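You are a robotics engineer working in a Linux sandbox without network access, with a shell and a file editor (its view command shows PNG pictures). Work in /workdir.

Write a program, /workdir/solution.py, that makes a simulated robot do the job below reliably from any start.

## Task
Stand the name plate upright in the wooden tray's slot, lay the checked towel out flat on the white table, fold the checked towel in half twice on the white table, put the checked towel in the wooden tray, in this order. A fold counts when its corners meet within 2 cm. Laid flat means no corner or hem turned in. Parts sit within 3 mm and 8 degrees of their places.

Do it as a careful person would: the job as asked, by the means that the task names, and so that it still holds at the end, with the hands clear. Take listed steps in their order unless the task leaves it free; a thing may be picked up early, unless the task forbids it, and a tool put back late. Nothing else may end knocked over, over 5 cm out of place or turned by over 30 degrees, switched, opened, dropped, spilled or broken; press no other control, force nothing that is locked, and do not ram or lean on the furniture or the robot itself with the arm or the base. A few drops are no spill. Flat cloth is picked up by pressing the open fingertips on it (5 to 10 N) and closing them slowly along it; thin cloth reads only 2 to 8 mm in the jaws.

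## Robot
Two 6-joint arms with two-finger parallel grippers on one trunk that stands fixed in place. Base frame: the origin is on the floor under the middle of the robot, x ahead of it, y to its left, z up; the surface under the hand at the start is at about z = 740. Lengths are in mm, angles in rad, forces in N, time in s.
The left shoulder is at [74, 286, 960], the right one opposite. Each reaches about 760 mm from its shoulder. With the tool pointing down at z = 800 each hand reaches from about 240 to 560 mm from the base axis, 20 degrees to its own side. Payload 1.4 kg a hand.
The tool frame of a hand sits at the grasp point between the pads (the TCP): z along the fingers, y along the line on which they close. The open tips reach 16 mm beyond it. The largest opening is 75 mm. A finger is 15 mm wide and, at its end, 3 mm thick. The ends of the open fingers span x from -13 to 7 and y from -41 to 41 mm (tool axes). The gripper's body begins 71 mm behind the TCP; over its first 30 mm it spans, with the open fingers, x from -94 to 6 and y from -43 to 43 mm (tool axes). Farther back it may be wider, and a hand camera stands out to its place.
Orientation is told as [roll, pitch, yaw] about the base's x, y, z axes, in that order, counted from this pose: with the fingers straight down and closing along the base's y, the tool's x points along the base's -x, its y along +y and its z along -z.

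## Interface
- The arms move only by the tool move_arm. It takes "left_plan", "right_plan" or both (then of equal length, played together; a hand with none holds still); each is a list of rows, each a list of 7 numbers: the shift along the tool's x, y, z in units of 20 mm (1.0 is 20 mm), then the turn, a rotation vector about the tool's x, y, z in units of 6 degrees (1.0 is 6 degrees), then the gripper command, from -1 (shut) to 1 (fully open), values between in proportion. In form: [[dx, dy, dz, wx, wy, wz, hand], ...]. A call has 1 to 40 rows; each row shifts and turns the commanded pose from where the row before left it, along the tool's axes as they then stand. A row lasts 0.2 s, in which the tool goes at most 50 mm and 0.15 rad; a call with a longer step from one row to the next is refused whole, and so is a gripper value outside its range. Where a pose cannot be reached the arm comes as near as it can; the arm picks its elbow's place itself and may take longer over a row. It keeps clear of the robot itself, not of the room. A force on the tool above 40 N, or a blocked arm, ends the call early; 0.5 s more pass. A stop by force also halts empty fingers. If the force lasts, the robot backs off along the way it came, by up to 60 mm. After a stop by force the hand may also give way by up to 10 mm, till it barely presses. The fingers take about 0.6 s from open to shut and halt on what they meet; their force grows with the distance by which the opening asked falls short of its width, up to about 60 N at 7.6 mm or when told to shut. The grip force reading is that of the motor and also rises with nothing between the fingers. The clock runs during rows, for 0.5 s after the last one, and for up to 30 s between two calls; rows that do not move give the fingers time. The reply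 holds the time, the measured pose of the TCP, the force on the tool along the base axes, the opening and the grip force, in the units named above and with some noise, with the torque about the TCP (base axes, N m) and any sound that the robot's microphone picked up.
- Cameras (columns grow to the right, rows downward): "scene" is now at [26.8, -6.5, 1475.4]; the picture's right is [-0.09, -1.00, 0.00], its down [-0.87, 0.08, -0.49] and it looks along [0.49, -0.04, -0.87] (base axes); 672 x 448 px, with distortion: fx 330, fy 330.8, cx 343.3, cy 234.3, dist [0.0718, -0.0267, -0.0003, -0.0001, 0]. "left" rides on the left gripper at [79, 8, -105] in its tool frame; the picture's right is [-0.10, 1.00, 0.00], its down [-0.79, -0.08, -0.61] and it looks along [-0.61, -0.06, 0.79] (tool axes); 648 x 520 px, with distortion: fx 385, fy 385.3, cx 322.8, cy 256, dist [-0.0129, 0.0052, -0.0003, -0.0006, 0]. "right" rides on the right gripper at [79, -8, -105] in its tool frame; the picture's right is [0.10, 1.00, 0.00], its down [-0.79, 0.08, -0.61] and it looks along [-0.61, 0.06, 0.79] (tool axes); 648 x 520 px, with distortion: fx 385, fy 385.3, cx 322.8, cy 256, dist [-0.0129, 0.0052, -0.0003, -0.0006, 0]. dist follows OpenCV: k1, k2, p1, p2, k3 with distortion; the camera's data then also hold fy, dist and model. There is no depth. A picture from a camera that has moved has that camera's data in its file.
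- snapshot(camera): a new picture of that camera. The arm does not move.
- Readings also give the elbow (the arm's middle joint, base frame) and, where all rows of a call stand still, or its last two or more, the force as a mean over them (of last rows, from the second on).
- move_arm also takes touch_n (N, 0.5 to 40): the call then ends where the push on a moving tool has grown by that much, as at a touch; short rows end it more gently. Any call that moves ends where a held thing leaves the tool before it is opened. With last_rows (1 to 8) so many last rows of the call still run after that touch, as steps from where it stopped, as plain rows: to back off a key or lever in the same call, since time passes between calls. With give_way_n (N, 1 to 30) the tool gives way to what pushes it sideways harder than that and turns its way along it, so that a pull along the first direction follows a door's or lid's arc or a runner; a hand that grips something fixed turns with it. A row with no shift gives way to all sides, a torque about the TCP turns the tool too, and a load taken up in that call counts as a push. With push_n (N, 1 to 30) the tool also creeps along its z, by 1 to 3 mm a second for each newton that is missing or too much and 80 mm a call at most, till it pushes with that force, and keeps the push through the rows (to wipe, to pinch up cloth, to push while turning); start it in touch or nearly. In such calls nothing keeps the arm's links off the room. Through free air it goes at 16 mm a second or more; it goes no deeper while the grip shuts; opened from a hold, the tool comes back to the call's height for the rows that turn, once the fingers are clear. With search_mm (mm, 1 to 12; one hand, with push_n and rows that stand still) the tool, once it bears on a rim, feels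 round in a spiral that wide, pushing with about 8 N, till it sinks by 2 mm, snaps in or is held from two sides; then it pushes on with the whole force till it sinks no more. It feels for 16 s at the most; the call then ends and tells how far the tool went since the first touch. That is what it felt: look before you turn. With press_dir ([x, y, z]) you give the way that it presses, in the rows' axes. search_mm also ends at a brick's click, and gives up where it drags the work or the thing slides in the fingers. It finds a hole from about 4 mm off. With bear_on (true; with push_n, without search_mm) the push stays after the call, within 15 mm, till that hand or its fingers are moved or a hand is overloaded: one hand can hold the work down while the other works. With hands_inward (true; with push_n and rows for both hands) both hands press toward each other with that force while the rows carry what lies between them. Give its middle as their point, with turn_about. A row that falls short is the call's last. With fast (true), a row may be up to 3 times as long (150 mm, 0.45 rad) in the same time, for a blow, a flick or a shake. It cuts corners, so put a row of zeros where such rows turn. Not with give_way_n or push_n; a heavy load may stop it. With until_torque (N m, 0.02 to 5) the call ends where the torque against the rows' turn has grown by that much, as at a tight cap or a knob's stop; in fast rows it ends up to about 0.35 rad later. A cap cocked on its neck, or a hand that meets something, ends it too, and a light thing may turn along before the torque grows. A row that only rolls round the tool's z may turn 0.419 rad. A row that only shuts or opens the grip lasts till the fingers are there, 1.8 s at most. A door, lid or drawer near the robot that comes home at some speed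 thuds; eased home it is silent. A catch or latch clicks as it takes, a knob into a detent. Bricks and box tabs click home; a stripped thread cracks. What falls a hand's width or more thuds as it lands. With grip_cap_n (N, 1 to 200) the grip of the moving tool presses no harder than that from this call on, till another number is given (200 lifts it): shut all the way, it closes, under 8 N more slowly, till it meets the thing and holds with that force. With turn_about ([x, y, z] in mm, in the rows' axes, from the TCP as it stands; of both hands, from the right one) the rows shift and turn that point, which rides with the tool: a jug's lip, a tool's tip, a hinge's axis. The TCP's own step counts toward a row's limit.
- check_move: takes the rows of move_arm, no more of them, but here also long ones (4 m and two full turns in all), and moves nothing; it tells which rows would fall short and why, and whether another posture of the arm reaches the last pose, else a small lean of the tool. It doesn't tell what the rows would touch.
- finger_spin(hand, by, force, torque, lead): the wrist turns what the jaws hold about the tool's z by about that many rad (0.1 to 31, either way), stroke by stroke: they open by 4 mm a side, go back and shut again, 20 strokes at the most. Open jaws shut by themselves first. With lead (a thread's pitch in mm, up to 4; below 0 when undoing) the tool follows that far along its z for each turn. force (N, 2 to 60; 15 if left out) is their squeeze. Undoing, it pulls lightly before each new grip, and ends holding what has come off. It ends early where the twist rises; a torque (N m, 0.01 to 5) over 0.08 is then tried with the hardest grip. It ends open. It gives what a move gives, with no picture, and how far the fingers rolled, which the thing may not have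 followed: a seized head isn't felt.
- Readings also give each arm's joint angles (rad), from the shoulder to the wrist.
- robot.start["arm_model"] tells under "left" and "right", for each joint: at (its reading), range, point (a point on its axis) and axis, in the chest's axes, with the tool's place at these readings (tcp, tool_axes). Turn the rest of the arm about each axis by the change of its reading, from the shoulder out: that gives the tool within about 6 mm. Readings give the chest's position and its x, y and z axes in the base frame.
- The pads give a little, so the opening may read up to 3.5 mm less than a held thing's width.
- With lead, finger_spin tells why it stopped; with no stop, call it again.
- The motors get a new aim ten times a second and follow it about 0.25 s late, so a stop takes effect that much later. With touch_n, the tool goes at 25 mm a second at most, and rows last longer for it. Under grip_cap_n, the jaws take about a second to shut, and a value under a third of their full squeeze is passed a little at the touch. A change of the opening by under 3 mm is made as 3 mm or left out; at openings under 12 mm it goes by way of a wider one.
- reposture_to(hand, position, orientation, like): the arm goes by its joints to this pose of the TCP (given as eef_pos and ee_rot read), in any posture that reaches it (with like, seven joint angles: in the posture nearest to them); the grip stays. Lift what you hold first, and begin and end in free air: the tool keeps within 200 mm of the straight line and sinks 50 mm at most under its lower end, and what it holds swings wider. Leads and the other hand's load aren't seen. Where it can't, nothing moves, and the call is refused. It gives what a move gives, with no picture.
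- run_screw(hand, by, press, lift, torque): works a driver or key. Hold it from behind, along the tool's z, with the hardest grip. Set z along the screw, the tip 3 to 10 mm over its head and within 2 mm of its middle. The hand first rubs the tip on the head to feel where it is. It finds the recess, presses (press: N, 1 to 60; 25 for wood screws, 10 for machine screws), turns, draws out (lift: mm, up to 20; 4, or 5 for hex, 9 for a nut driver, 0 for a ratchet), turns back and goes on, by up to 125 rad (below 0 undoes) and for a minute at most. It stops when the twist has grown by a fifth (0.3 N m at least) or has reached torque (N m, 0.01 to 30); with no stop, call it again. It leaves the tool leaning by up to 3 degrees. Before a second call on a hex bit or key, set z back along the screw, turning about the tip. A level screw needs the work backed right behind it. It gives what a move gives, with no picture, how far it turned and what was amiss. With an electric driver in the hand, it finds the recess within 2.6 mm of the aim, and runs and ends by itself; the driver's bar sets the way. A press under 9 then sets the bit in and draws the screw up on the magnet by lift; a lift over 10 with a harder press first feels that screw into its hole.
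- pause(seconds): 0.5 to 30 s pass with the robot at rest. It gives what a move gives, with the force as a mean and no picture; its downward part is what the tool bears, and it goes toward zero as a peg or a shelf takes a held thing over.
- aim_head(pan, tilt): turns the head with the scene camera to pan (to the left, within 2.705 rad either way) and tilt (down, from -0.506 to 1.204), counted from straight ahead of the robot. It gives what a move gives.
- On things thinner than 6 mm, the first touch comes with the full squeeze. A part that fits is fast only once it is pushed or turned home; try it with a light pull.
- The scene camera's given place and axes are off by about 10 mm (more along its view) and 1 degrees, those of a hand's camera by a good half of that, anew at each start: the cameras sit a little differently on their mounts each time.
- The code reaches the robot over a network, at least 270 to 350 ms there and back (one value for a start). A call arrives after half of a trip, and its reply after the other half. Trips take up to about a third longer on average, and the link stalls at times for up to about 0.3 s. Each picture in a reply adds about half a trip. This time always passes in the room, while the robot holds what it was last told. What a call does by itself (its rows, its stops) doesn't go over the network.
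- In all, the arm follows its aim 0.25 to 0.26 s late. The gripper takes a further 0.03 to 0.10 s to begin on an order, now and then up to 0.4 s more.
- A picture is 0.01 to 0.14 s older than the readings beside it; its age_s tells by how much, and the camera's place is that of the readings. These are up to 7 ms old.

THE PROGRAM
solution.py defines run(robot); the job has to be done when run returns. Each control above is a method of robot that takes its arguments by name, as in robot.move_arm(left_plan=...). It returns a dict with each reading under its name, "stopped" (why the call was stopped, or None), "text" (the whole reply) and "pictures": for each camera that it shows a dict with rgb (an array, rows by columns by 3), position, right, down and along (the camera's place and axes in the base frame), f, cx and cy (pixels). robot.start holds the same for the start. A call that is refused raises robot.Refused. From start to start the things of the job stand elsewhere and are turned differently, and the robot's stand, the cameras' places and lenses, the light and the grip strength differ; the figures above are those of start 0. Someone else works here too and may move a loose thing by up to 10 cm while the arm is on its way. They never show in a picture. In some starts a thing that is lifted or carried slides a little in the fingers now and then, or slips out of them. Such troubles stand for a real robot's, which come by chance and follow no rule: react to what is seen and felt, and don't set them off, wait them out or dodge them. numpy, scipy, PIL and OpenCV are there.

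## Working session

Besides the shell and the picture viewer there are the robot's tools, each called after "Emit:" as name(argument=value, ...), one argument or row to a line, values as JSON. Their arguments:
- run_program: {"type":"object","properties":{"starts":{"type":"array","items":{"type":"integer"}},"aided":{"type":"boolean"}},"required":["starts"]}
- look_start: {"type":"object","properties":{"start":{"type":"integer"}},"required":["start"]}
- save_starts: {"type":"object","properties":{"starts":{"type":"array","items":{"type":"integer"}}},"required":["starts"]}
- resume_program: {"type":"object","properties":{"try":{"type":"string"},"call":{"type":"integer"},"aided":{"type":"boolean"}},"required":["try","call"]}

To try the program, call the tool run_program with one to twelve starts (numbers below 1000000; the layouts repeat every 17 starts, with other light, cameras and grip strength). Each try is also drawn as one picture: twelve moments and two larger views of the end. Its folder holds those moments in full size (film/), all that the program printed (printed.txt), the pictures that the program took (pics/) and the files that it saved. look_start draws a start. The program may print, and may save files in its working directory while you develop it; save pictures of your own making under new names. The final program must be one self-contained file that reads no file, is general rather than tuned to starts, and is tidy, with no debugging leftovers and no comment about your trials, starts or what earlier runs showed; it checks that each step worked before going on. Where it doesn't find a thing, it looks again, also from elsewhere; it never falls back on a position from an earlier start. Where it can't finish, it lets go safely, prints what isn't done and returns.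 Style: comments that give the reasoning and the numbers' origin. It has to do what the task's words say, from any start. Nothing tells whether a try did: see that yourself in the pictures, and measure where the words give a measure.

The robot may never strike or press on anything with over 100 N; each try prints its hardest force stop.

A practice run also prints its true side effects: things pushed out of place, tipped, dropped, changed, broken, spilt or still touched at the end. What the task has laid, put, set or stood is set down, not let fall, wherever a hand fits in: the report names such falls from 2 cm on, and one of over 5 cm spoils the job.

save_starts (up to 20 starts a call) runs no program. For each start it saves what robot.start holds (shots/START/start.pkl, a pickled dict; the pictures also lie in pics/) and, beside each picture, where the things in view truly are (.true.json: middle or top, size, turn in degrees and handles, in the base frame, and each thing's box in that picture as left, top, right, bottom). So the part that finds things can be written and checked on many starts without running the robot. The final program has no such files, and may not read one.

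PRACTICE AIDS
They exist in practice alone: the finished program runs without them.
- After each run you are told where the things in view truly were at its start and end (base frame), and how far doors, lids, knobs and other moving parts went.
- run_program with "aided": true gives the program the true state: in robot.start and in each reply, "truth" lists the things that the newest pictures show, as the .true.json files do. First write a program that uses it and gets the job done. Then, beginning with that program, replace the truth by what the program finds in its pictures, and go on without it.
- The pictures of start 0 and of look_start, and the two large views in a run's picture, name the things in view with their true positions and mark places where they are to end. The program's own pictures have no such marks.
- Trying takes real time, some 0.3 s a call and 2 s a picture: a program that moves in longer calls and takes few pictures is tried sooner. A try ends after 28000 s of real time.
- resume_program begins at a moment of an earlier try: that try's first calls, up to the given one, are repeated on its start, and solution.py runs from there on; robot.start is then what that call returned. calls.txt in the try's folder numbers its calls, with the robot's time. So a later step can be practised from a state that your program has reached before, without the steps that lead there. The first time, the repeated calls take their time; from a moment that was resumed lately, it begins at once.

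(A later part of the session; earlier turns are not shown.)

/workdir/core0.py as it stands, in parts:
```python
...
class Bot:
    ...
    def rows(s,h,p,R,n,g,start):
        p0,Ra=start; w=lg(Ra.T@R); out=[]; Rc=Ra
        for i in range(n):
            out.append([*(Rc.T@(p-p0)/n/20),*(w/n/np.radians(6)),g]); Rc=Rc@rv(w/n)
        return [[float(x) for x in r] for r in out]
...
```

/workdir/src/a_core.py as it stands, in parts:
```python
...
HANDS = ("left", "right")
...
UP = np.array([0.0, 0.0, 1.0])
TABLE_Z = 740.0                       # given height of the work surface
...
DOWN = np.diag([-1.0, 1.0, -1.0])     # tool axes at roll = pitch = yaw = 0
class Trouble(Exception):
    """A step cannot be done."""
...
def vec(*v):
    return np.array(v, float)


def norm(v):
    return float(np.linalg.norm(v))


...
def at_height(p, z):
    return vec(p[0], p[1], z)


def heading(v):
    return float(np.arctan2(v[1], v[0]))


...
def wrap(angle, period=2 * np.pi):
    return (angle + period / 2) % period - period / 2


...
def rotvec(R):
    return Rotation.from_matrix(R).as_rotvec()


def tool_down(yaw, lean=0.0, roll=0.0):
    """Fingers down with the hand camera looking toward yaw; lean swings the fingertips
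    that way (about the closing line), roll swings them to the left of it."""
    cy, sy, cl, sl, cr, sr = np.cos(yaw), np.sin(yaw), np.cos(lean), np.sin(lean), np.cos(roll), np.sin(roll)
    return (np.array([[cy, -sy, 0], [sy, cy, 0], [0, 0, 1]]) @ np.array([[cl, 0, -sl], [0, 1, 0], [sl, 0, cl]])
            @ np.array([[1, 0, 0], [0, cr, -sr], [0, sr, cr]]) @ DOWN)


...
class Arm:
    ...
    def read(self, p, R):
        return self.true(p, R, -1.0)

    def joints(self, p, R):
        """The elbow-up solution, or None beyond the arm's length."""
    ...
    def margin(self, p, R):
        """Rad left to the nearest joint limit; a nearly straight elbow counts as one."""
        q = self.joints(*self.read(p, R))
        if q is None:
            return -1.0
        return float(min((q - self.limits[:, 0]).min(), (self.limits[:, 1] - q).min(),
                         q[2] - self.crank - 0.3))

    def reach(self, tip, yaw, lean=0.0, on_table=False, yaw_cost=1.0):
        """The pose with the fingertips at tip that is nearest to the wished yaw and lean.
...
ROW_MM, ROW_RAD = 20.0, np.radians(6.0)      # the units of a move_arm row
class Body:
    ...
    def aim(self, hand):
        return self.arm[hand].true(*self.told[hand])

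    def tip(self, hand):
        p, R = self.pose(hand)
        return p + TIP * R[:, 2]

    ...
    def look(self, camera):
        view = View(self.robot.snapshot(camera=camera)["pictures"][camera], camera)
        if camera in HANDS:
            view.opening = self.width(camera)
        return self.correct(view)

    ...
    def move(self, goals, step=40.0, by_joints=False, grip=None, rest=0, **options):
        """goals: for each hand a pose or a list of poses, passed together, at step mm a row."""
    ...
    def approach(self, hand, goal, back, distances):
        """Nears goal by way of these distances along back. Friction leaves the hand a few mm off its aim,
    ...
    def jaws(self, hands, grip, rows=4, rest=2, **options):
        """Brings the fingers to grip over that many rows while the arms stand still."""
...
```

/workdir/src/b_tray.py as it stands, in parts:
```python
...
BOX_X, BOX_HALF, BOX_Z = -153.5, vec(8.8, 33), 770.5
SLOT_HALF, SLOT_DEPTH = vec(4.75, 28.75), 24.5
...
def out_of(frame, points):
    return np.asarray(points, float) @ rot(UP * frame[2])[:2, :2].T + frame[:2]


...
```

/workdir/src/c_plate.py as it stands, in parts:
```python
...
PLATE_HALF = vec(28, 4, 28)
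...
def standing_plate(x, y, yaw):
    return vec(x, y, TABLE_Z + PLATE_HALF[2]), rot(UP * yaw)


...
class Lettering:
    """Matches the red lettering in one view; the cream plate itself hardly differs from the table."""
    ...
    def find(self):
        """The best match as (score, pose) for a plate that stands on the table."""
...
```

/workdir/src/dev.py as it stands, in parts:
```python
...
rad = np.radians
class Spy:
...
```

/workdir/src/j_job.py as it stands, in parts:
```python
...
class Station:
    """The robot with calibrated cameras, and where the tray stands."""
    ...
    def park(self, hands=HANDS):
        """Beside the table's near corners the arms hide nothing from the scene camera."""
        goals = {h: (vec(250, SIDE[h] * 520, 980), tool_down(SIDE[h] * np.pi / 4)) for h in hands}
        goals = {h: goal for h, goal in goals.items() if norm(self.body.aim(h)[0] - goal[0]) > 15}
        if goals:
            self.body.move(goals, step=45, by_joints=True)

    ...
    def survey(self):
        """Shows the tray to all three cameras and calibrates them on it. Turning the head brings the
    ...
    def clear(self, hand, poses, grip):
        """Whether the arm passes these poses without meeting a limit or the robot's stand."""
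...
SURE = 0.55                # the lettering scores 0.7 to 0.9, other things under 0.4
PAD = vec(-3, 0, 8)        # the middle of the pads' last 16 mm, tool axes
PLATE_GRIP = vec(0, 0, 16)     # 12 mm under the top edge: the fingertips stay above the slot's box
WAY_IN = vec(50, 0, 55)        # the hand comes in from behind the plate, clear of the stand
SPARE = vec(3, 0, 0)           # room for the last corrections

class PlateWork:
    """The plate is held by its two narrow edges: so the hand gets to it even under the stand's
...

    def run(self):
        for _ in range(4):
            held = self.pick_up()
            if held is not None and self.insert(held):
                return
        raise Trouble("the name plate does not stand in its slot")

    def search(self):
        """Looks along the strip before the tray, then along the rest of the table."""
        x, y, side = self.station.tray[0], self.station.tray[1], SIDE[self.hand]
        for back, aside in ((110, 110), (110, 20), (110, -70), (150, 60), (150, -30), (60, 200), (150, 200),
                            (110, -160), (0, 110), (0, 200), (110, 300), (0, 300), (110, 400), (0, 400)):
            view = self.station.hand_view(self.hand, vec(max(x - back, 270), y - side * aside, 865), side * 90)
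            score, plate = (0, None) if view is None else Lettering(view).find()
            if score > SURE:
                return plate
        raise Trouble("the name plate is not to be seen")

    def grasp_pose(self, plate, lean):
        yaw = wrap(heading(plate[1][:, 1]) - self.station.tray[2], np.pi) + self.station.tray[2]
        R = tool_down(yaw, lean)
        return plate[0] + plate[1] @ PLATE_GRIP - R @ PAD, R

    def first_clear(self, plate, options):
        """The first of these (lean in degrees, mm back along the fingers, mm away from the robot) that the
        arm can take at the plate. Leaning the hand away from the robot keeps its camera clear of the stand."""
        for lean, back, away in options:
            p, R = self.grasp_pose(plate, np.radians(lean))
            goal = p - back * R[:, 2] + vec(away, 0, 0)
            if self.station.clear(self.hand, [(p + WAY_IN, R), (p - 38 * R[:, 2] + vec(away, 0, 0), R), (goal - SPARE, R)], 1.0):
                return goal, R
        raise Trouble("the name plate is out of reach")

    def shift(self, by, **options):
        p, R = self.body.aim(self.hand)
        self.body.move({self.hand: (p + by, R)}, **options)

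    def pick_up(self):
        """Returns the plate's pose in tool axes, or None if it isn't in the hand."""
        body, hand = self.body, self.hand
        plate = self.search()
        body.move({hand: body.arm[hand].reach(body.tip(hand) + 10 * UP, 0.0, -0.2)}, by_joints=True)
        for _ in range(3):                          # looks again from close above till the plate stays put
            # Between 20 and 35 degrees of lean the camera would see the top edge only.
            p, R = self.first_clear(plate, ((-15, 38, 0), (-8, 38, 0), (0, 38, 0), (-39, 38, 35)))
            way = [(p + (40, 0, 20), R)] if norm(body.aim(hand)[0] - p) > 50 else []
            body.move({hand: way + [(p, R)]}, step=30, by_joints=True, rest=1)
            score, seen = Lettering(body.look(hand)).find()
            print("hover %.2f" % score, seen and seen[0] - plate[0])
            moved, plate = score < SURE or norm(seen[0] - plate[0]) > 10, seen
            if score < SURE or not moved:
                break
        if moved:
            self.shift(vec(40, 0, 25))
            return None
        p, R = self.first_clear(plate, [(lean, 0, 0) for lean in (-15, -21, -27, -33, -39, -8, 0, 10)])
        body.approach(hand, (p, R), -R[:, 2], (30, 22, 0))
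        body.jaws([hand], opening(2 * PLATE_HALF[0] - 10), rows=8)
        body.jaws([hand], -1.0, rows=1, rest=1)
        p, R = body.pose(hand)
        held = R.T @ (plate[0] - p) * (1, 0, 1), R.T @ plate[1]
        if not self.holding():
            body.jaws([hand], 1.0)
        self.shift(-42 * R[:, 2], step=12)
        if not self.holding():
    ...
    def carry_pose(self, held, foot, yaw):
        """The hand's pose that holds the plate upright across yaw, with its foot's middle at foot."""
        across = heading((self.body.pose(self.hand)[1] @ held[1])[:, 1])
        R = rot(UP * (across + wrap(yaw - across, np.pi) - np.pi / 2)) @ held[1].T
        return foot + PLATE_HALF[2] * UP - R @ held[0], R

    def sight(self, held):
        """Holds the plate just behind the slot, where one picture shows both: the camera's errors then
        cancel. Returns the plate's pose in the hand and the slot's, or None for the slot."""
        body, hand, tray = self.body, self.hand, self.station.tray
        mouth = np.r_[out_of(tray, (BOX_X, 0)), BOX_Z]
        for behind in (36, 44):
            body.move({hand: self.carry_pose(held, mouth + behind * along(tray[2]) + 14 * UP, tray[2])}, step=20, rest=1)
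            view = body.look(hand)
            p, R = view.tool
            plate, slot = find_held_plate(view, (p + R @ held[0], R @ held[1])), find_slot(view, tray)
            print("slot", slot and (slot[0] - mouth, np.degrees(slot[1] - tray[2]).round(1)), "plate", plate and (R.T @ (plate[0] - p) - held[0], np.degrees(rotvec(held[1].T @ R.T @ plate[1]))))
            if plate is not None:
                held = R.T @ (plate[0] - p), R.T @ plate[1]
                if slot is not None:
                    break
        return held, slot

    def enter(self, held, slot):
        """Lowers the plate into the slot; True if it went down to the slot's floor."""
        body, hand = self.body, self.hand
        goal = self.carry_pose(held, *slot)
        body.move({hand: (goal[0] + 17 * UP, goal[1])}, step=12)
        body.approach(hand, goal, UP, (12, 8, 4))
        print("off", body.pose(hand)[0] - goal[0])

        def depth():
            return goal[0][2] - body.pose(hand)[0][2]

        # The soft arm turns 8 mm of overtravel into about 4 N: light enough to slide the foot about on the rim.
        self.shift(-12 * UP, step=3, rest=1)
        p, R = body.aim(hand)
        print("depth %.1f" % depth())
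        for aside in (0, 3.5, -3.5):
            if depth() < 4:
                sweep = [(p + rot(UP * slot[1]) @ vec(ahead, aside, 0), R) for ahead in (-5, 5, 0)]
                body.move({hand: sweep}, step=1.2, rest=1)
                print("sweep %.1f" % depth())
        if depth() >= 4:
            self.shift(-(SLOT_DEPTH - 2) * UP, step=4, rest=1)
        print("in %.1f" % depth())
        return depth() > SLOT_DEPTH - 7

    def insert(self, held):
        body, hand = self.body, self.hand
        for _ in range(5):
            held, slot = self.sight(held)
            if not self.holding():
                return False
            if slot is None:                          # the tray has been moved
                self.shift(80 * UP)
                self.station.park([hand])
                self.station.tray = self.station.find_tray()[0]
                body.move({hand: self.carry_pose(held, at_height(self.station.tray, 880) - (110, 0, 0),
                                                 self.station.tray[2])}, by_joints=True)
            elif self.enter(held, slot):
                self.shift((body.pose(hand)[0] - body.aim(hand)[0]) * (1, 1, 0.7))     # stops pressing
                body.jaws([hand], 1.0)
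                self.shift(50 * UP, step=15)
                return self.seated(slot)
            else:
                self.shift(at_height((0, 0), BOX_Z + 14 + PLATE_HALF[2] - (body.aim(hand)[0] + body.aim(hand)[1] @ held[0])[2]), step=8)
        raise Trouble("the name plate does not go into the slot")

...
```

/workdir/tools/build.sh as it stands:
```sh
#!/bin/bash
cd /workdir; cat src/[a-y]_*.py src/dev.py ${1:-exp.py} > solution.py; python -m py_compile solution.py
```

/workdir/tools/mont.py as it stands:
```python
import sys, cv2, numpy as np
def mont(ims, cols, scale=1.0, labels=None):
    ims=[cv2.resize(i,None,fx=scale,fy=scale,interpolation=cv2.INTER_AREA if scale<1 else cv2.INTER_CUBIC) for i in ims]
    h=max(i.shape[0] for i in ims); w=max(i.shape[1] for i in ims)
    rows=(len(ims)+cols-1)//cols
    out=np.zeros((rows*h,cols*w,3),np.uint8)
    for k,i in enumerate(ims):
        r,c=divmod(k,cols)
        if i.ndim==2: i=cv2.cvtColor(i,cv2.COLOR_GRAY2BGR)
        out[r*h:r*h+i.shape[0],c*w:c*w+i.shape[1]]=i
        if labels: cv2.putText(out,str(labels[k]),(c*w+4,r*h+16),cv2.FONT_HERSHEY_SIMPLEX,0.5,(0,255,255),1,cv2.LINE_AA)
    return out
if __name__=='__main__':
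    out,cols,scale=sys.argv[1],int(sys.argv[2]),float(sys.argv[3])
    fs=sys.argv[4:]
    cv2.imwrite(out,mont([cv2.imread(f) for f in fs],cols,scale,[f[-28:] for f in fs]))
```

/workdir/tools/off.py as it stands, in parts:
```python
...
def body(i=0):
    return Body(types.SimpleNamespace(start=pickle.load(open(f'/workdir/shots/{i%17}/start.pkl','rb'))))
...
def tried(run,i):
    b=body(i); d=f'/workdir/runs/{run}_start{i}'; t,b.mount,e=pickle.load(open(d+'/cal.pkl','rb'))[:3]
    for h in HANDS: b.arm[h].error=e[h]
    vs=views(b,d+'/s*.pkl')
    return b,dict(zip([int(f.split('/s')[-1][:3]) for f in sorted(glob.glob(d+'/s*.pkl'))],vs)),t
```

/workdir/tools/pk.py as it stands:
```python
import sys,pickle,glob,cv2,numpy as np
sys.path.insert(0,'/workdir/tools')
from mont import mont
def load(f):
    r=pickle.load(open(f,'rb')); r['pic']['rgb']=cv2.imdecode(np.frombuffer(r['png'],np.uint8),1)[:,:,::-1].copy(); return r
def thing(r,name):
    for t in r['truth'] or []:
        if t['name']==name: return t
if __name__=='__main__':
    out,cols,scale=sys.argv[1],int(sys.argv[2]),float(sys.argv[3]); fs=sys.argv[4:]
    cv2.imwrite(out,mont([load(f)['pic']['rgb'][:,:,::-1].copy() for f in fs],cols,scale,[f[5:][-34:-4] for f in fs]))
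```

Emit:
run_program(
  starts=[11,96,113],
  aided=true,
)

```text
start 11: the program ran to its end; ended at 102 s after 56 calls; force stops 0; side effects: none; picture: runs/028_start11/film.png
truly, at the start (base frame, mm): name plate middle [181.0, -220.0, 768.0], turned -94.0 degrees; checked towel middle [397.0, 388.0, 759.0], its own corners [[358.0, 395.0, 741.0], [289.0, 314.0, 770.0], [395.0, 294.0, 741.0], [558.0, 437.0, 741.0]], 30% lying open; white table top [430.0, 95.0, 740.0], turned -90.0 degrees; linen tray top [420.0, -270.0, 746.0], turned -90.0 degrees; wooden tray middle [411.0, -270.0, 755.0], turned -90.0 degrees
truly, at the end (base frame, mm): name plate middle [181.0, -220.0, 768.0], turned -94.0 degrees; checked towel middle [397.0, 388.0, 759.0], its own corners [[358.0, 395.0, 741.0], [289.0, 314.0, 770.0], [395.0, 294.0, 741.0], [558.0, 437.0, 741.0]], 30% lying open; white table top [430.0, 95.0, 740.0], turned -90.0 degrees; linen tray top [420.0, -270.0, 746.0], turned -90.0 degrees; wooden tray middle [411.0, -270.0, 755.0], turned -90.0 degrees
tray [ 417.2 -275.4] -0.68
hover 0.26 [-11.5 116.5   0. ]
hover 0.14 [58.1 -5.7  0. ]
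hover 0.26 [  8.  124.7   0. ]
hover 0.14 [55.1 -6.9  0. ]
TROUBLE the name plate does not stand in its slot

start 96: the program ran to its end; ended at 103 s after 56 calls; force stops 0; side effects: none; picture: runs/028_start96/film.png
truly, at the start (base frame, mm): name plate middle [181.0, -220.0, 768.0], turned -94.0 degrees; checked towel middle [397.0, 388.0, 759.0], its own corners [[358.0, 395.0, 741.0], [289.0, 314.0, 770.0], [395.0, 294.0, 741.0], [558.0, 437.0, 741.0]], 30% lying open; white table top [430.0, 95.0, 740.0], turned -90.0 degrees; linen tray top [420.0, -270.0, 746.0], turned -90.0 degrees; wooden tray middle [411.0, -270.0, 755.0], turned -90.0 degrees
truly, at the end (base frame, mm): name plate middle [181.0, -220.0, 768.0], turned -94.0 degrees; checked towel middle [397.0, 388.0, 759.0], its own corners [[358.0, 395.0, 741.0], [289.0, 314.0, 770.0], [395.0, 294.0, 741.0], [558.0, 437.0, 741.0]], 30% lying open; white table top [430.0, 95.0, 740.0], turned -90.0 degrees; linen tray top [420.0, -270.0, 746.0], turned -90.0 degrees; wooden tray middle [411.0, -270.0, 755.0], turned -90.0 degrees
tray [ 416.2 -273.5] -0.49
hover 0.19 [  3.3 -40.    0. ]
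hover 0.16 [ -1.9 -61.3   0. ]
hover 0.12 [ 46.9 -16.6   0. ]
hover 0.22 [  1.9 -37.3   0. ]
TROUBLE the name plate does not stand in its slot

start 113: the program ran to its end; ended at 103 s after 56 calls; force stops 0; side effects: none; picture: runs/028_start113/film.png
truly, at the start (base frame, mm): name plate middle [181.0, -220.0, 768.0], turned -94.0 degrees; checked towel middle [397.0, 388.0, 759.0], its own corners [[358.0, 395.0, 741.0], [289.0, 314.0, 770.0], [395.0, 294.0, 741.0], [558.0, 437.0, 741.0]], 30% lying open; white table top [430.0, 95.0, 740.0], turned -90.0 degrees; linen tray top [420.0, -270.0, 746.0], turned -90.0 degrees; wooden tray middle [411.0, -270.0, 755.0], turned -90.0 degrees
truly, at the end (base frame, mm): name plate middle [181.0, -220.0, 768.0], turned -94.0 degrees; checked towel middle [397.0, 388.0, 759.0], its own corners [[358.0, 395.0, 741.0], [289.0, 314.0, 770.0], [395.0, 294.0, 741.0], [558.0, 437.0, 741.0]], 30% lying open; white table top [430.0, 95.0, 740.0], turned -90.0 degrees; linen tray top [420.0, -270.0, 746.0], turned -90.0 degrees; wooden tray middle [411.0, -270.0, 755.0], turned -90.0 degrees
tray [ 416.5 -276.5] -0.72
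hover 0.16 [ 57.  -36.4   0. ]
hover 0.16 [56.9 -2.4  0. ]
hover 0.00 None
hover 0.15 [ 51.3 -19.6   0. ]
TROUBLE the name plate does not stand in its slot
```

```bash
cd /workdir && python tools/pk.py tmp/a.png 3 0.9 $(for i in 11 96 113; do ls runs/028_start$i/s*right.pkl | sed -n 6p; done); grep -n "check_move\|snapshot" runs/028_start11/calls.txt | sed -n 12,20p | cut -c1-200; python - <<'E'
import sys; sys.path.insert(0,'/workdir/tools')
from off import *
b,vs,t=tried('028',11)
for k,v in vs.items():
    if k>26 and v.tool: print(k,v.tool[0],np.degrees(Rotation.from_matrix(v.tool[1]@DOWN).as_euler('xyz')),v.p)
E
```

```text
28:28 52.5 s snapshot
30:30 57.0 s check_move
32:32 59.7 s snapshot
35:35 65.1 s snapshot
37:37 69.7 s check_move
39:39 72.3 s snapshot
42:42 77.3 s snapshot
44:44 81.6 s check_move
46:46 84.2 s snapshot
28 [ 307.7 -166.5  881.1] [  0.2   2.1 -89.7] [298.3 -88.5 994.9]
32 [ 187.5 -226.3  829.1] [-0.2 15.3 -3.1] [ 137.1 -232.1  957.8]
35 [ 304.1 -166.2  879.4] [ -0.5   2.2 -89.6] [295.9 -88.4 993.5]
39 [ 187.  -225.6  830. ] [-0.2 15.  -3. ] [ 135.9 -231.2  958.4]
42 [ 305.1 -165.9  878.9] [ -0.6   2.3 -89.8] [297.3 -88.2 993.1]
46 [ 187.6 -227.9  830.2] [-0.  15.2 -3.1] [ 136.9 -233.9  958.8]
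49 [ 305.1 -164.8  880.2] [ -0.3   2.2 -89.7] [296.6 -87.  994.3]
53 [ 187.7 -228.3  828.7] [-0.4 15.1 -3.2] [ 136.8 -233.5  957.3]
```

View /workdir/tmp/a.png

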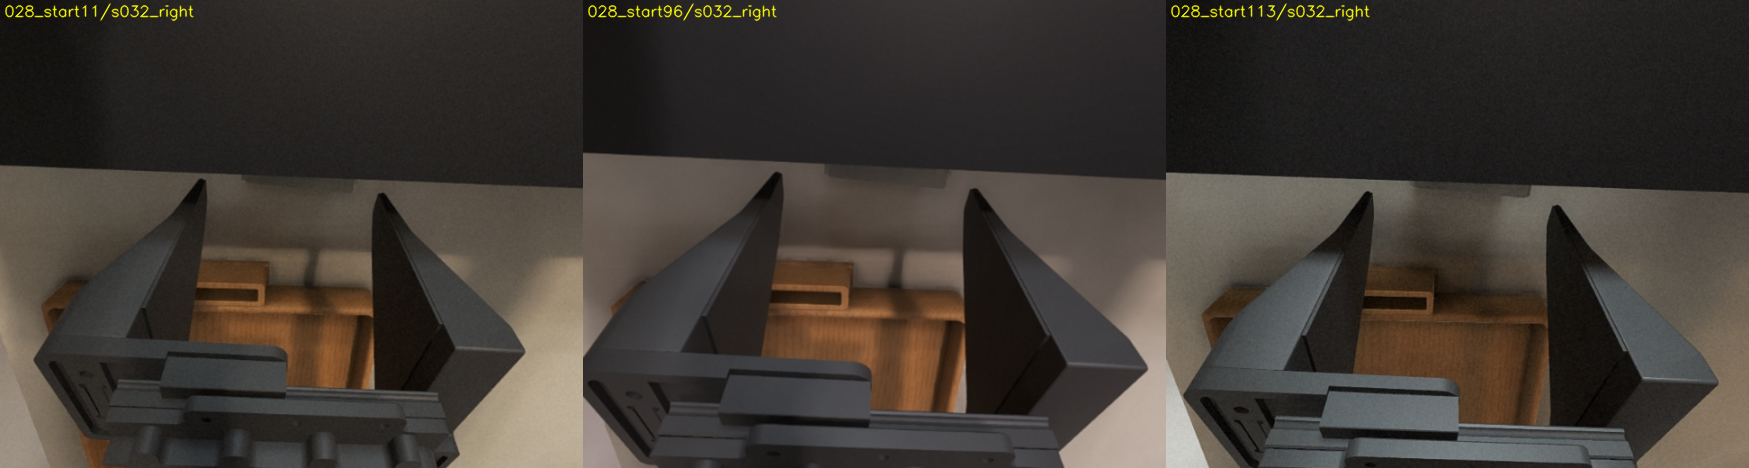

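```bash
cd /workdir && python - <<'E'
p='src/j_job.py'; s=open(p).read()
old=s[s.index("    def first_clear("):s.index("    def shift(")]
new='''    def pose_at(self, plate, lean, back=0, away=0):
        """The grasp pose with that lean (degrees), drawn back along the fingers and away from the robot;
        None if the arm can't get there."""
        p, R = self.grasp_pose(plate, np.radians(lean))
        way = [p + WAY_IN] + [p - distance * R[:, 2] + vec(away, 0, 0) - SPARE for distance in (38, back)]
        return (way[-1] + SPARE, R) if self.station.clear(self.hand, [(point, R) for point in way], 1.0) else None

    def look_closely(self, plate):
        """From the robot's side or, where the stand is in the way, from behind."""
        for lean, away in ((-15, 0), (-39, 40)):
            pose = self.pose_at(plate, lean, 38, away)
            if pose is not None:
                way = [(pose[0] + (40, 0, 20), pose[1])] if norm(self.body.aim(self.hand)[0] - pose[0]) > 70 else []
                self.body.move({self.hand: way + [pose]}, step=30, by_joints=True, rest=1)
                score, seen = Lettering(self.body.look(self.hand)).find()
                print("hover %.2f" % score, seen and seen[0] - plate[0])
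                if score > SURE:
                    return seen
        return None

'''
s=s.replace(old,new)
old=s[s.index("        for _ in range(3):                          # looks again"):s.index("        body.approach(hand, (p, R), -R")]
new='''        for _ in range(3):                          # till two looks agree: the plate may be moved meanwhile
            before, plate = plate, self.look_closely(plate)
            if plate is None:
                self.shift(vec(40, 0, 25))
                return None
            if norm(plate[0] - before[0]) < 10:
                break
        # Leaning the hand away from the robot keeps its camera clear of the stand.
        poses = (self.pose_at(plate, lean) for lean in (-15, -21, -27, -33, -39, -8, 0, 10))
        p, R = next((pose for pose in poses if pose is not None), (None, None))
        if p is None:
            raise Trouble("the name plate is out of reach")
'''
s=s.replace(old,new)
open(p,'w').write(s)
E
tools/build.sh
```

```text
(no output)
```

Emit:
run_program(
  starts=[11,96,130],
  aided=true,
)

```text
start 11: the program ran to its end; ended at 141 s after 86 calls; force stops 0; side effects: none; picture: runs/029_start11/film.png
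truly, at the start (base frame, mm): name plate middle [181.0, -220.0, 768.0], turned -94.0 degrees; checked towel middle [397.0, 388.0, 759.0], its own corners [[358.0, 395.0, 741.0], [289.0, 314.0, 770.0], [395.0, 294.0, 741.0], [558.0, 437.0, 741.0]], 30% lying open; white table top [430.0, 95.0, 740.0], turned -90.0 degrees; linen tray top [420.0, -270.0, 746.0], turned -90.0 degrees; wooden tray middle [411.0, -270.0, 755.0], turned -90.0 degrees
truly, at the end (base frame, mm): name plate middle [266.0, -270.0, 774.0], turned -90.0 degrees; checked towel middle [397.0, 388.0, 759.0], its own corners [[358.0, 395.0, 741.0], [289.0, 314.0, 770.0], [395.0, 294.0, 741.0], [558.0, 437.0, 741.0]], 30% lying open; white table top [430.0, 95.0, 740.0], turned -90.0 degrees; linen tray top [420.0, -270.0, 746.0], turned -90.0 degrees; wooden tray middle [411.0, -270.0, 755.0], turned -90.0 degrees
tray [ 417.1 -275.6] -0.72
hover 0.32 [ 1.1 90.1  0. ]
hover 0.84 [-2.8  2.1  0. ]
slot (array([-0.8, -0.1,  2. ]), np.float64(0.2)) plate (array([-5.2,  1.1,  2.6]), array([2.5, 0.3, 0.5]))
off [-0.7 -0.2  4. ]
depth 8.2
in 30.6
seated 0.00 [0.  0.  3.5]
hover 0.77 [1.5 8.8 0. ]
slot (array([ 0.5, -0. ,  0.3]), np.float64(0.1)) plate (array([ 2.3,  0.3, -5.4]), array([-1.1,  0.2, -0.1]))
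off [-0.2  0.   3.2]
depth 7.1
in 25.5
seated 0.88 [0.8 1.2 3.5]

start 96: the program ran to its end; ended at 140 s after 86 calls; force stops 0; side effects: none; picture: runs/029_start96/film.png
truly, at the start (base frame, mm): name plate middle [181.0, -220.0, 768.0], turned -94.0 degrees; checked towel middle [397.0, 388.0, 759.0], its own corners [[358.0, 395.0, 741.0], [289.0, 314.0, 770.0], [395.0, 294.0, 741.0], [558.0, 437.0, 741.0]], 30% lying open; white table top [430.0, 95.0, 740.0], turned -90.0 degrees; linen tray top [420.0, -270.0, 746.0], turned -90.0 degrees; wooden tray middle [411.0, -270.0, 755.0], turned -90.0 degrees
truly, at the end (base frame, mm): name plate middle [267.0, -270.0, 774.0], turned -90.0 degrees; checked towel middle [397.0, 388.0, 759.0], its own corners [[358.0, 395.0, 741.0], [289.0, 314.0, 770.0], [395.0, 294.0, 741.0], [558.0, 437.0, 741.0]], 30% lying open; white table top [430.0, 95.0, 740.0], turned -90.0 degrees; linen tray top [420.0, -270.0, 746.0], turned -90.0 degrees; wooden tray middle [411.0, -270.0, 755.0], turned -90.0 degrees
tray [ 415.8 -274.5] -0.69
hover 0.18 [  4.7 -47.3   0. ]
hover 0.80 [-1.6  3.3  0. ]
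slot (array([-0.4,  0.1,  3. ]), np.float64(0.0)) plate (array([-5. ,  1. ,  0.3]), array([2.8, 0.2, 0.7]))
off [1.2 0.5 3.8]
depth 8.2
in 29.8
seated 0.00 [0.  0.  3.5]
hover 0.73 [2.4 9.2 0. ]
slot (array([0.6, 0.4, 1. ]), np.float64(-0.0)) plate (array([ 3.4,  0.2, -6.5]), array([-1.3,  0.1, -0.6]))
off [-0.2  0.2  4.4]
depth 7.0
in 24.7
seated 0.88 [1.5 1.5 3.5]

start 130: the program ran to its end; ended at 113 s after 70 calls; force stops 0; side effects: linen plate is still touched; picture: runs/029_start130/film.png
truly, at the start (base frame, mm): name plate middle [181.0, -220.0, 768.0], turned -94.0 degrees; checked towel middle [397.0, 388.0, 759.0], its own corners [[358.0, 395.0, 741.0], [289.0, 314.0, 770.0], [395.0, 294.0, 741.0], [558.0, 437.0, 741.0]], 30% lying open; white table top [430.0, 95.0, 740.0], turned -90.0 degrees; linen tray top [420.0, -270.0, 746.0], turned -90.0 degrees; wooden tray middle [411.0, -270.0, 755.0], turned -90.0 degrees
truly, at the end (base frame, mm): name plate middle [245.0, -512.0, 941.0], turned -135.0 degrees; checked towel middle [397.0, 388.0, 759.0], its own corners [[358.0, 395.0, 741.0], [289.0, 314.0, 770.0], [395.0, 294.0, 741.0], [558.0, 437.0, 741.0]], 30% lying open; white table top [430.0, 95.0, 740.0], turned -90.0 degrees; linen tray top [327.0, -592.0, 825.0], turned -135.0 degrees; wooden tray middle [325.0, -590.0, 837.0], turned -135.0 degrees
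tray [ 416.4 -275.6] -0.63
hover 0.18 [-16.8 -70.5   0. ]
hover 0.78 [-0.8  2.7  0. ]
slot (array([-0.8, -0. ,  3.1]), np.float64(0.1)) plate (array([  6.7,  -3.7, -10.5]), array([ 6. , -0.4,  0.7]))
off [-1.1  0.   7.8]
depth 6.1
in 16.2
slot None plate (array([-9.3,  4.9, 11.8]), array([0.8, 0.3, 0.1]))
slot None plate (array([-0.5,  0.1,  0. ]), array([-0.2,  0. ,  0. ]))
TROUBLE the wooden tray is not to be seen
```

```bash
cd /workdir && python - <<'E'
p='src/j_job.py'; s=open(p).read()
old=s[s.index("    def run(self):"):s.index("    def search(self):")]
new='''    def run(self):
        plate = None
        for _ in range(5):
            held, plate = self.pick_up(plate or self.search()), None
            if held is None:
                continue
            if abs(held[1][0, 2]) > np.sin(np.radians(19)):
                plate = self.stand_down(held)       # the camera sees it edge-on: take it anew in the open
            elif self.insert(held):
                return
        raise Trouble("the name plate does not stand in its slot")

'''
s=s.replace(old,new)
s=s.replace("    def pick_up(self):","    def pick_up(self, plate):").replace("        plate = self.search()\n        body.move({hand: body.arm[hand].reach(body.tip(hand) + 10 * UP, 0.0, -0.2)}, by_joints=True)\n","")
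s=s.replace("""            if score > SURE:
                return plate
""","""            if score > SURE:
                facing_ahead = self.body.arm[self.hand].reach(self.body.tip(self.hand) + 10 * UP, 0.0, -0.2)
                self.body.move({self.hand: facing_ahead}, by_joints=True)
                return plate
""")
s=s.replace('''    def sight(self, held):''','''    def let_go(self):
        """Stops pressing, opens, and draws the fingers out along their length."""
        (p, R), (aim, _) = self.body.pose(self.hand), self.body.aim(self.hand)
        self.shift((p - aim) * (1, 1, 0.7))
        self.body.jaws([self.hand], 1.0)
        self.shift(-45 * R[:, 2], step=15)

    def stand_down(self, held):
        """Stands the plate on the table in front of the slot and returns its pose."""
        tray = self.station.tray
        foot = np.r_[out_of(tray, (BOX_X - 38, 0)), TABLE_Z]
        goal = self.carry_pose(held, foot, tray[2])
        self.body.move({self.hand: (goal[0] + 38 * UP, goal[1])}, step=15)
        self.body.approach(self.hand, goal, UP, (12, 6, -7))
        self.let_go()
        return standing_plate(*foot[:2], tray[2] - np.pi / 2)

    def sight(self, held):''')
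s=s.replace('''"""Lowers the plate into the slot; True if it went down to the slot's floor."""''','''"""Lowers the plate into the slot; True if it is in. From 9 mm on it can't topple any more,
        and pulling it out askew could lift the light tray."""''')
s=s.replace("        return depth() > SLOT_DEPTH - 7\n","        return depth() > 9\n")
s=s.replace('''                self.shift((body.pose(hand)[0] - body.aim(hand)[0]) * (1, 1, 0.7))     # stops pressing
                body.jaws([hand], 1.0)
                self.shift(50 * UP, step=15)
''','''                self.let_go()
''')
s=s.replace('''                self.shift(at_height((0, 0), BOX_Z + 14 + PLATE_HALF[2] - (body.aim(hand)[0] + body.aim(hand)[1] @ held[0])[2]), step=8)
''','''                body.move({hand: self.carry_pose(held, slot[0] + 16 * UP, slot[1])}, step=8)
''')
open(p,'w').write(s)
E
tools/build.sh
```

```text
(no output)
```

Emit:
run_program(
  starts=[11,130,0,7,3,8],
  aided=true,
)

```text
start 11: the program ran to its end; ended at 122 s after 76 calls; force stops 0; side effects: none; picture: runs/030_start11/film.png
truly, at the start (base frame, mm): name plate middle [181.0, -220.0, 768.0], turned -94.0 degrees; checked towel middle [397.0, 388.0, 759.0], its own corners [[358.0, 395.0, 741.0], [289.0, 314.0, 770.0], [395.0, 294.0, 741.0], [558.0, 437.0, 741.0]], 30% lying open; white table top [430.0, 95.0, 740.0], turned -90.0 degrees; linen tray top [420.0, -270.0, 746.0], turned -90.0 degrees; wooden tray middle [411.0, -270.0, 755.0], turned -90.0 degrees
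truly, at the end (base frame, mm): name plate middle [266.0, -271.0, 774.0], turned -90.0 degrees; checked towel middle [397.0, 388.0, 759.0], its own corners [[358.0, 395.0, 741.0], [289.0, 314.0, 770.0], [395.0, 294.0, 741.0], [558.0, 437.0, 741.0]], 30% lying open; white table top [430.0, 95.0, 740.0], turned -90.0 degrees; linen tray top [420.0, -270.0, 746.0], turned -90.0 degrees; wooden tray middle [411.0, -270.0, 755.0], turned -90.0 degrees
tray [ 417.3 -275.3] -0.6
hover 0.27 [-12.4 114.5   0. ]
hover 0.85 [-1.8  2.1  0. ]
hover 0.89 [1.  1.3 0. ]
slot (array([ 0.2, -0. ,  0.4]), np.float64(0.1)) plate (array([-0.8,  0.3,  0.4]), array([-1.2,  0.1,  0.1]))
off [ 0.5 -1.   4.9]
depth 6.5
in 25.7
seated 0.89 [0.6 0.8 3.5]

start 130: the program ran to its end; ended at 70 s after 45 calls; force stops 0; side effects: none; picture: runs/030_start130/film.png
truly, at the start (base frame, mm): name plate middle [181.0, -220.0, 768.0], turned -94.0 degrees; checked towel middle [397.0, 388.0, 759.0], its own corners [[358.0, 395.0, 741.0], [289.0, 314.0, 770.0], [395.0, 294.0, 741.0], [558.0, 437.0, 741.0]], 30% lying open; white table top [430.0, 95.0, 740.0], turned -90.0 degrees; linen tray top [420.0, -270.0, 746.0], turned -90.0 degrees; wooden tray middle [411.0, -270.0, 755.0], turned -90.0 degrees
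truly, at the end (base frame, mm): name plate middle [181.0, -220.0, 768.0], turned -94.0 degrees; checked towel middle [397.0, 388.0, 759.0], its own corners [[358.0, 395.0, 741.0], [289.0, 314.0, 770.0], [395.0, 294.0, 741.0], [558.0, 437.0, 741.0]], 30% lying open; white table top [430.0, 95.0, 740.0], turned -90.0 degrees; linen tray top [420.0, -270.0, 746.0], turned -90.0 degrees; wooden tray middle [411.0, -270.0, 755.0], turned -90.0 degrees
tray [ 416.2 -275.2] -0.61
hover 0.31 [  3.9 -63.3   0. ]
hover 0.77 [-0.8  2.5  0. ]
TROUBLE the name plate is out of reach

start 0: the program ran to its end; ended at 93 s after 55 calls; force stops 0; side effects: none; picture: runs/030_start0/film.png
truly, at the start (base frame, mm): name plate middle [210.0, -448.0, 768.0], turned -102.0 degrees; checked towel middle [447.0, 238.0, 759.0], its own corners [[408.0, 245.0, 741.0], [339.0, 164.0, 770.0], [445.0, 144.0, 741.0], [608.0, 287.0, 741.0]], 30% lying open; white table top [480.0, -55.0, 740.0], turned -90.0 degrees; linen tray top [470.0, -420.0, 746.0], turned -90.0 degrees; wooden tray middle [461.0, -420.0, 755.0], turned -90.0 degrees
truly, at the end (base frame, mm): name plate middle [317.0, -420.0, 774.0], turned -90.0 degrees; checked towel middle [447.0, 238.0, 759.0], its own corners [[408.0, 245.0, 741.0], [339.0, 164.0, 770.0], [445.0, 144.0, 741.0], [608.0, 287.0, 741.0]], 30% lying open; white table top [480.0, -55.0, 740.0], turned -90.0 degrees; linen tray top [470.0, -420.0, 746.0], turned -90.0 degrees; wooden tray middle [461.0, -420.0, 755.0], turned -90.0 degrees
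tray [ 465.4 -425.8] -0.94
hover 0.87 [1.1 3.3 0. ]
slot (array([ 0.5,  0.3, -0.1]), np.float64(0.2)) plate (array([-0.4, -0.1, -0.8]), array([-0.6, -0.5, -0. ]))
off [ 0.6 -0.2  5. ]
depth 7.0
in 24.5
seated 0.85 [1.3 1.4 3.5]

start 7: the program ran to its end; ended at 96 s after 53 calls; force stops 0; side effects: none; picture: runs/030_start7/film.png
truly, at the start (base frame, mm): name plate middle [358.0, -180.0, 768.0], turned -115.0 degrees; checked towel middle [547.0, 388.0, 759.0], its own corners [[508.0, 395.0, 741.0], [439.0, 314.0, 770.0], [545.0, 294.0, 741.0], [708.0, 437.0, 741.0]], 30% lying open; white table top [580.0, 95.0, 740.0], turned -90.0 degrees; linen tray top [570.0, -270.0, 746.0], turned -90.0 degrees; wooden tray middle [561.0, -270.0, 755.0], turned -90.0 degrees
truly, at the end (base frame, mm): name plate middle [417.0, -271.0, 774.0], turned -90.0 degrees; checked towel middle [547.0, 388.0, 759.0], its own corners [[508.0, 395.0, 741.0], [439.0, 314.0, 770.0], [545.0, 294.0, 741.0], [708.0, 437.0, 741.0]], 30% lying open; white table top [580.0, 95.0, 740.0], turned -90.0 degrees; linen tray top [570.0, -270.0, 746.0], turned -90.0 degrees
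tray [ 569.  -269.6] -0.21
hover 0.89 [1.  5.5 0. ]
slot (array([-0.3,  0.3,  0.5]), np.float64(0.4)) plate (array([ 0.2, -0.2, -0.3]), array([-0.7, -0.8, -0.3]))
off [ 0.9 -0.   4.9]
depth 7.1
in 24.4
seated 0.88 [2.3 1.5 3.5]

start 3: the program ran to its end; ended at 90 s after 53 calls; force stops 0; side effects: none; picture: runs/030_start3/film.png
truly, at the start (base frame, mm): name plate middle [210.0, -361.0, 768.0], turned -75.0 degrees; checked towel middle [397.0, 238.0, 759.0], its own corners [[358.0, 245.0, 741.0], [289.0, 164.0, 770.0], [395.0, 144.0, 741.0], [558.0, 287.0, 741.0]], 30% lying open; white table top [430.0, -55.0, 740.0], turned -90.0 degrees; linen tray top [420.0, -420.0, 746.0], turned -90.0 degrees; wooden tray middle [411.0, -420.0, 755.0], turned -90.0 degrees
truly, at the end (base frame, mm): name plate middle [265.0, -420.0, 774.0], turned -90.0 degrees; checked towel middle [397.0, 238.0, 759.0], its own corners [[358.0, 245.0, 741.0], [289.0, 164.0, 770.0], [395.0, 144.0, 741.0], [558.0, 287.0, 741.0]], 30% lying open; white table top [430.0, -55.0, 740.0], turned -90.0 degrees; linen tray top [420.0, -420.0, 746.0], turned -90.0 degrees; wooden tray middle [411.0, -420.0, 755.0], turned -90.0 degrees
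tray [ 415.8 -419.9] -0.28
hover 0.82 [-1.8  3.6  0. ]
slot (array([-0.3, -0.8,  0.2]), np.float64(-0.1)) plate (array([-0.2,  0.3, -0.1]), array([-1. , -0.1, -0.4]))
off [-1.4  1.1  3.8]
depth 9.2
in 24.6
seated 0.85 [1.3 2.1 3.5]

start 8: the program ran to its end; ended at 96 s after 55 calls; force stops 0; side effects: none; picture: runs/030_start8/film.png
truly, at the start (base frame, mm): name plate middle [329.0, -442.0, 768.0], turned -107.0 degrees; checked towel middle [497.0, 188.0, 759.0], its own corners [[458.0, 195.0, 741.0], [389.0, 114.0, 770.0], [495.0, 94.0, 741.0], [658.0, 237.0, 741.0]], 30% lying open; white table top [530.0, -105.0, 740.0], turned -90.0 degrees; linen tray top [520.0, -470.0, 746.0], turned -90.0 degrees; wooden tray middle [511.0, -470.0, 755.0], turned -90.0 degrees
truly, at the end (base frame, mm): name plate middle [367.0, -470.0, 774.0], turned -90.0 degrees; checked towel middle [497.0, 188.0, 759.0], its own corners [[458.0, 195.0, 741.0], [389.0, 114.0, 770.0], [495.0, 94.0, 741.0], [658.0, 237.0, 741.0]], 30% lying open; white table top [530.0, -105.0, 740.0], turned -90.0 degrees; linen tray top [520.0, -470.0, 746.0], turned -90.0 degrees; wooden tray middle [511.0, -470.0, 755.0], turned -90.0 degrees
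tray [ 527.1 -465.6] 0.52
hover 0.89 [0.9 4.8 0. ]
slot (array([ 0.2,  0.3, -0. ]), np.float64(0.3)) plate (array([-0.6,  0.1, -0.6]), array([-1.2,  0.1, -0. ]))
off [0.4 0.  5.9]
depth 6.5
in 23.9
seated 0.87 [1.7 1.5 3.5]
```

```bash
cd /workdir && python - <<'E'
import sys; sys.path.insert(0,'/workdir/tools')
from off import *
b,vs,t=tried('030',130)
A=b.arm['right']
for lean in (-15,-21,-27,-33,-39,-45,-50):
    R=tool_down(np.radians(-4),np.radians(lean)); p=vec(176,-224,784)-R@PAD
    q=A.joints(*A.read(p,R)); print(lean,np.degrees(q),'%.2f'%A.margin(p,R),'%.2f'%A.margin(p-38*R[:,2],R),'%.2f'%A.margin(p+WAY_IN,R),p+R@vec(79,0,-105))
print(np.degrees(A.limits).T)
E
grep -n check_move runs/030_start130/calls.txt
```

```text
-15 [ 19.2  13.6 144.5  35.7  -6.7  24.8] 0.53 0.62 0.60 [ 126.2 -220.5  914.4]
-21 [ 17.6  19.7 139.8  40.1  -8.5  22.6] 0.61 0.66 0.53 [ 140.  -221.5  918.9]
-27 [ 16.3  25.9 135.1  44.6 -10.   20.5] 0.70 0.59 0.45 [ 154.3 -222.5  921.9]
-33 [ 15.2  31.9 130.3  49.2 -11.2  18.6] 0.68 0.51 0.37 [ 168.8 -223.5  923.4]
-39 [ 14.4  37.9 125.6  54.  -12.3  16.7] 0.59 0.43 0.29 [ 183.4 -224.5  923.4]
-45 [ 13.6  43.9 120.9  58.8 -13.3  14.9] 0.51 0.35 0.21 [ 197.9 -225.5  921.9]
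-50 [ 13.2  48.8 117.   62.9 -14.   13.5] 0.44 0.28 0.14 [ 209.8 -226.4  919.5]
[[-143.2  -88.     2.   -88.   -88.  -118. ]
 [ 143.2  118.   175.    88.    88.   118. ]]
30:30 56.9 s check_move
33:33 60.5 s check_move
36:36 63.7 s check_move
37:37 64.1 s check_move
38:38 64.4 s check_move
39:39 64.8 s check_move
40:40 65.3 s check_move
41:41 65.6 s check_move
42:42 66.0 s check_move
43:43 66.3 s check_move
```

```bash
cd /workdir && cat > exp.py <<'E'

def run(robot):
    r=Spy(robot,False); s=Station(r); b=s.body; h='right'
    b.move({h:(vec(260,-224,860),tool_down(0,-0.4))},by_joints=True)
    for dz in (0,4,-8):
      for lean in (-15,-27,-33,-39,-45):
        R=tool_down(rad(-4),rad(lean)); out=''
        for x in (160,165,170,174,178,182,190):
            p=vec(x,-224,784+dz)-R@PAD
            out+=' %d'%s.clear(h,[(p+WAY_IN,R),(p-38*R[:,2],R),(p,R)],1.0)
        print(dz,lean,out)
    R=tool_down(rad(-4),rad(-39)); p=vec(170,-224,784)-R@PAD; rows=[]; p0,R0=b.told[h]
    for q in (p+WAY_IN,p-38*R[:,2],p):
        rows.append([float(v) for v in np.r_[R0.T@(q-p0)/20,rotvec(R0.T@R)/ROW_RAD,1]]); p0,R0=q,R
    print(robot.check_move(right_plan=rows)['text'])
E
tools/build.sh
```

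```text
(no output)
```

Emit:
run_program(
  starts=[130],
  aided=true,
)

```text
start 130: the program ran to its end; ended at 43 s after 107 calls; force stops 0; side effects: none; picture: runs/031_start130/film.png
truly, at the start (base frame, mm): name plate middle [181.0, -220.0, 768.0], turned -94.0 degrees; checked towel middle [397.0, 388.0, 759.0], its own corners [[358.0, 395.0, 741.0], [289.0, 314.0, 770.0], [395.0, 294.0, 741.0], [558.0, 437.0, 741.0]], 30% lying open; white table top [430.0, 95.0, 740.0], turned -90.0 degrees; linen tray top [420.0, -270.0, 746.0], turned -90.0 degrees; wooden tray middle [411.0, -270.0, 755.0], turned -90.0 degrees
truly, at the end (base frame, mm): name plate middle [181.0, -220.0, 768.0], turned -94.0 degrees; checked towel middle [397.0, 388.0, 759.0], its own corners [[358.0, 395.0, 741.0], [289.0, 314.0, 770.0], [395.0, 294.0, 741.0], [558.0, 437.0, 741.0]], 30% lying open; white table top [430.0, 95.0, 740.0], turned -90.0 degrees; linen tray top [420.0, -270.0, 746.0], turned -90.0 degrees; wooden tray middle [411.0, -270.0, 755.0], turned -90.0 degrees
0 -15  0 0 0 0 1 1 1
0 -27  0 0 0 1 1 1 1
0 -33  0 0 0 1 1 1 1
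0 -39  0 0 0 1 1 1 1
0 -45  0 0 0 1 1 1 1
4 -15  0 0 0 0 1 1 1
4 -27  0 0 0 0 1 1 1
4 -33  0 0 0 0 1 1 1
4 -39  0 0 0 0 1 1 1
4 -45  0 0 0 0 1 1 1
-8 -15  0 0 0 1 1 1 1
-8 -27  0 0 1 1 1 1 1
-8 -33  0 0 1 1 1 1 1
-8 -39  0 1 1 1 1 1 1
-8 -45  0 1 1 1 1 1 1
right hand would fall short: row 3 (row 3: the arm would meet the robot's body; short by 16.0 mm and 0.0 rad; no clear posture reaches the last pose from here; it does with the tool turned by [-0.157, -0.175, 0.122] rad about the base axes)
```

```bash
cd /workdir && python - <<'E'
p='src/j_job.py'; s=open(p).read()
old=s[s.index("    def grasp_pose("):s.index("    def look_closely(")]
new='''    def pose_at(self, plate, lean, away, up):
        """The grasp pose with that lean (degrees), shifted away from the robot and up; None if the
        arm can't get there."""
        yaw = wrap(heading(plate[1][:, 1]) - self.station.tray[2], np.pi) + self.station.tray[2]
        R = tool_down(yaw, np.radians(lean))
        p = plate[0] + plate[1] @ PLATE_GRIP - R @ PAD + vec(away, 0, up)
        way = [p + vec(50, 0, 30), p - 30 * R[:, 2] - SPARE, p - SPARE]
        return (p, R) if self.station.clear(self.hand, [(point, R) for point in way], 1.0) else None

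'''
s=s.replace(old,new)
s=s.replace('''        for lean, away in ((-15, 0), (-39, 40)):
            pose = self.pose_at(plate, lean, 38, away)
''','''        for option in ((-15, 10, 37), (-39, 64, 30), (0, 0, 38)):
            pose = self.pose_at(plate, *option)
''')
s=s.replace('''        # Leaning the hand away from the robot keeps its camera clear of the stand.
        poses = (self.pose_at(plate, lean) for lean in (-15, -21, -27, -33, -39, -8, 0, 10))
''','''        # Leaning the hand away from the robot, and taking the plate lower, keeps it clear of the stand.
        options = (-15, 0, 0), (-15, 4, 0), (-33, 0, -8), (-39, 4, -16), (-5, 0, 0), (10, 0, 0)
        poses = (self.pose_at(plate, *option) for option in options)
''')
s=s.replace("WAY_IN = vec(50, 0, 55)        # the hand comes in from behind the plate, clear of the stand\n","")
s=s.replace("body.approach(hand, (p, R), -R[:, 2], (30, 22, 0))","body.approach(hand, (p, R), -R[:, 2], (36, 27, 0))")
open(p,'w').write(s)
E
cat > exp.py <<'E'

def run(robot):
    r=Spy(robot,False); s=Station(r); s.survey()
    _pickle.dump((s.tray,s.body.mount,{h:s.body.arm[h].error for h in HANDS}),open('cal.pkl','wb'))
    print('tray',s.tray[:2],np.degrees(s.tray[2]).round(2))
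    try: PlateWork(s).run()
    except Trouble as e: print('TROUBLE',e)
    s.park(); s.body.look('scene')
E
tools/build.sh; cp exp.py exp_plate.py
```

```text
(no output)
```

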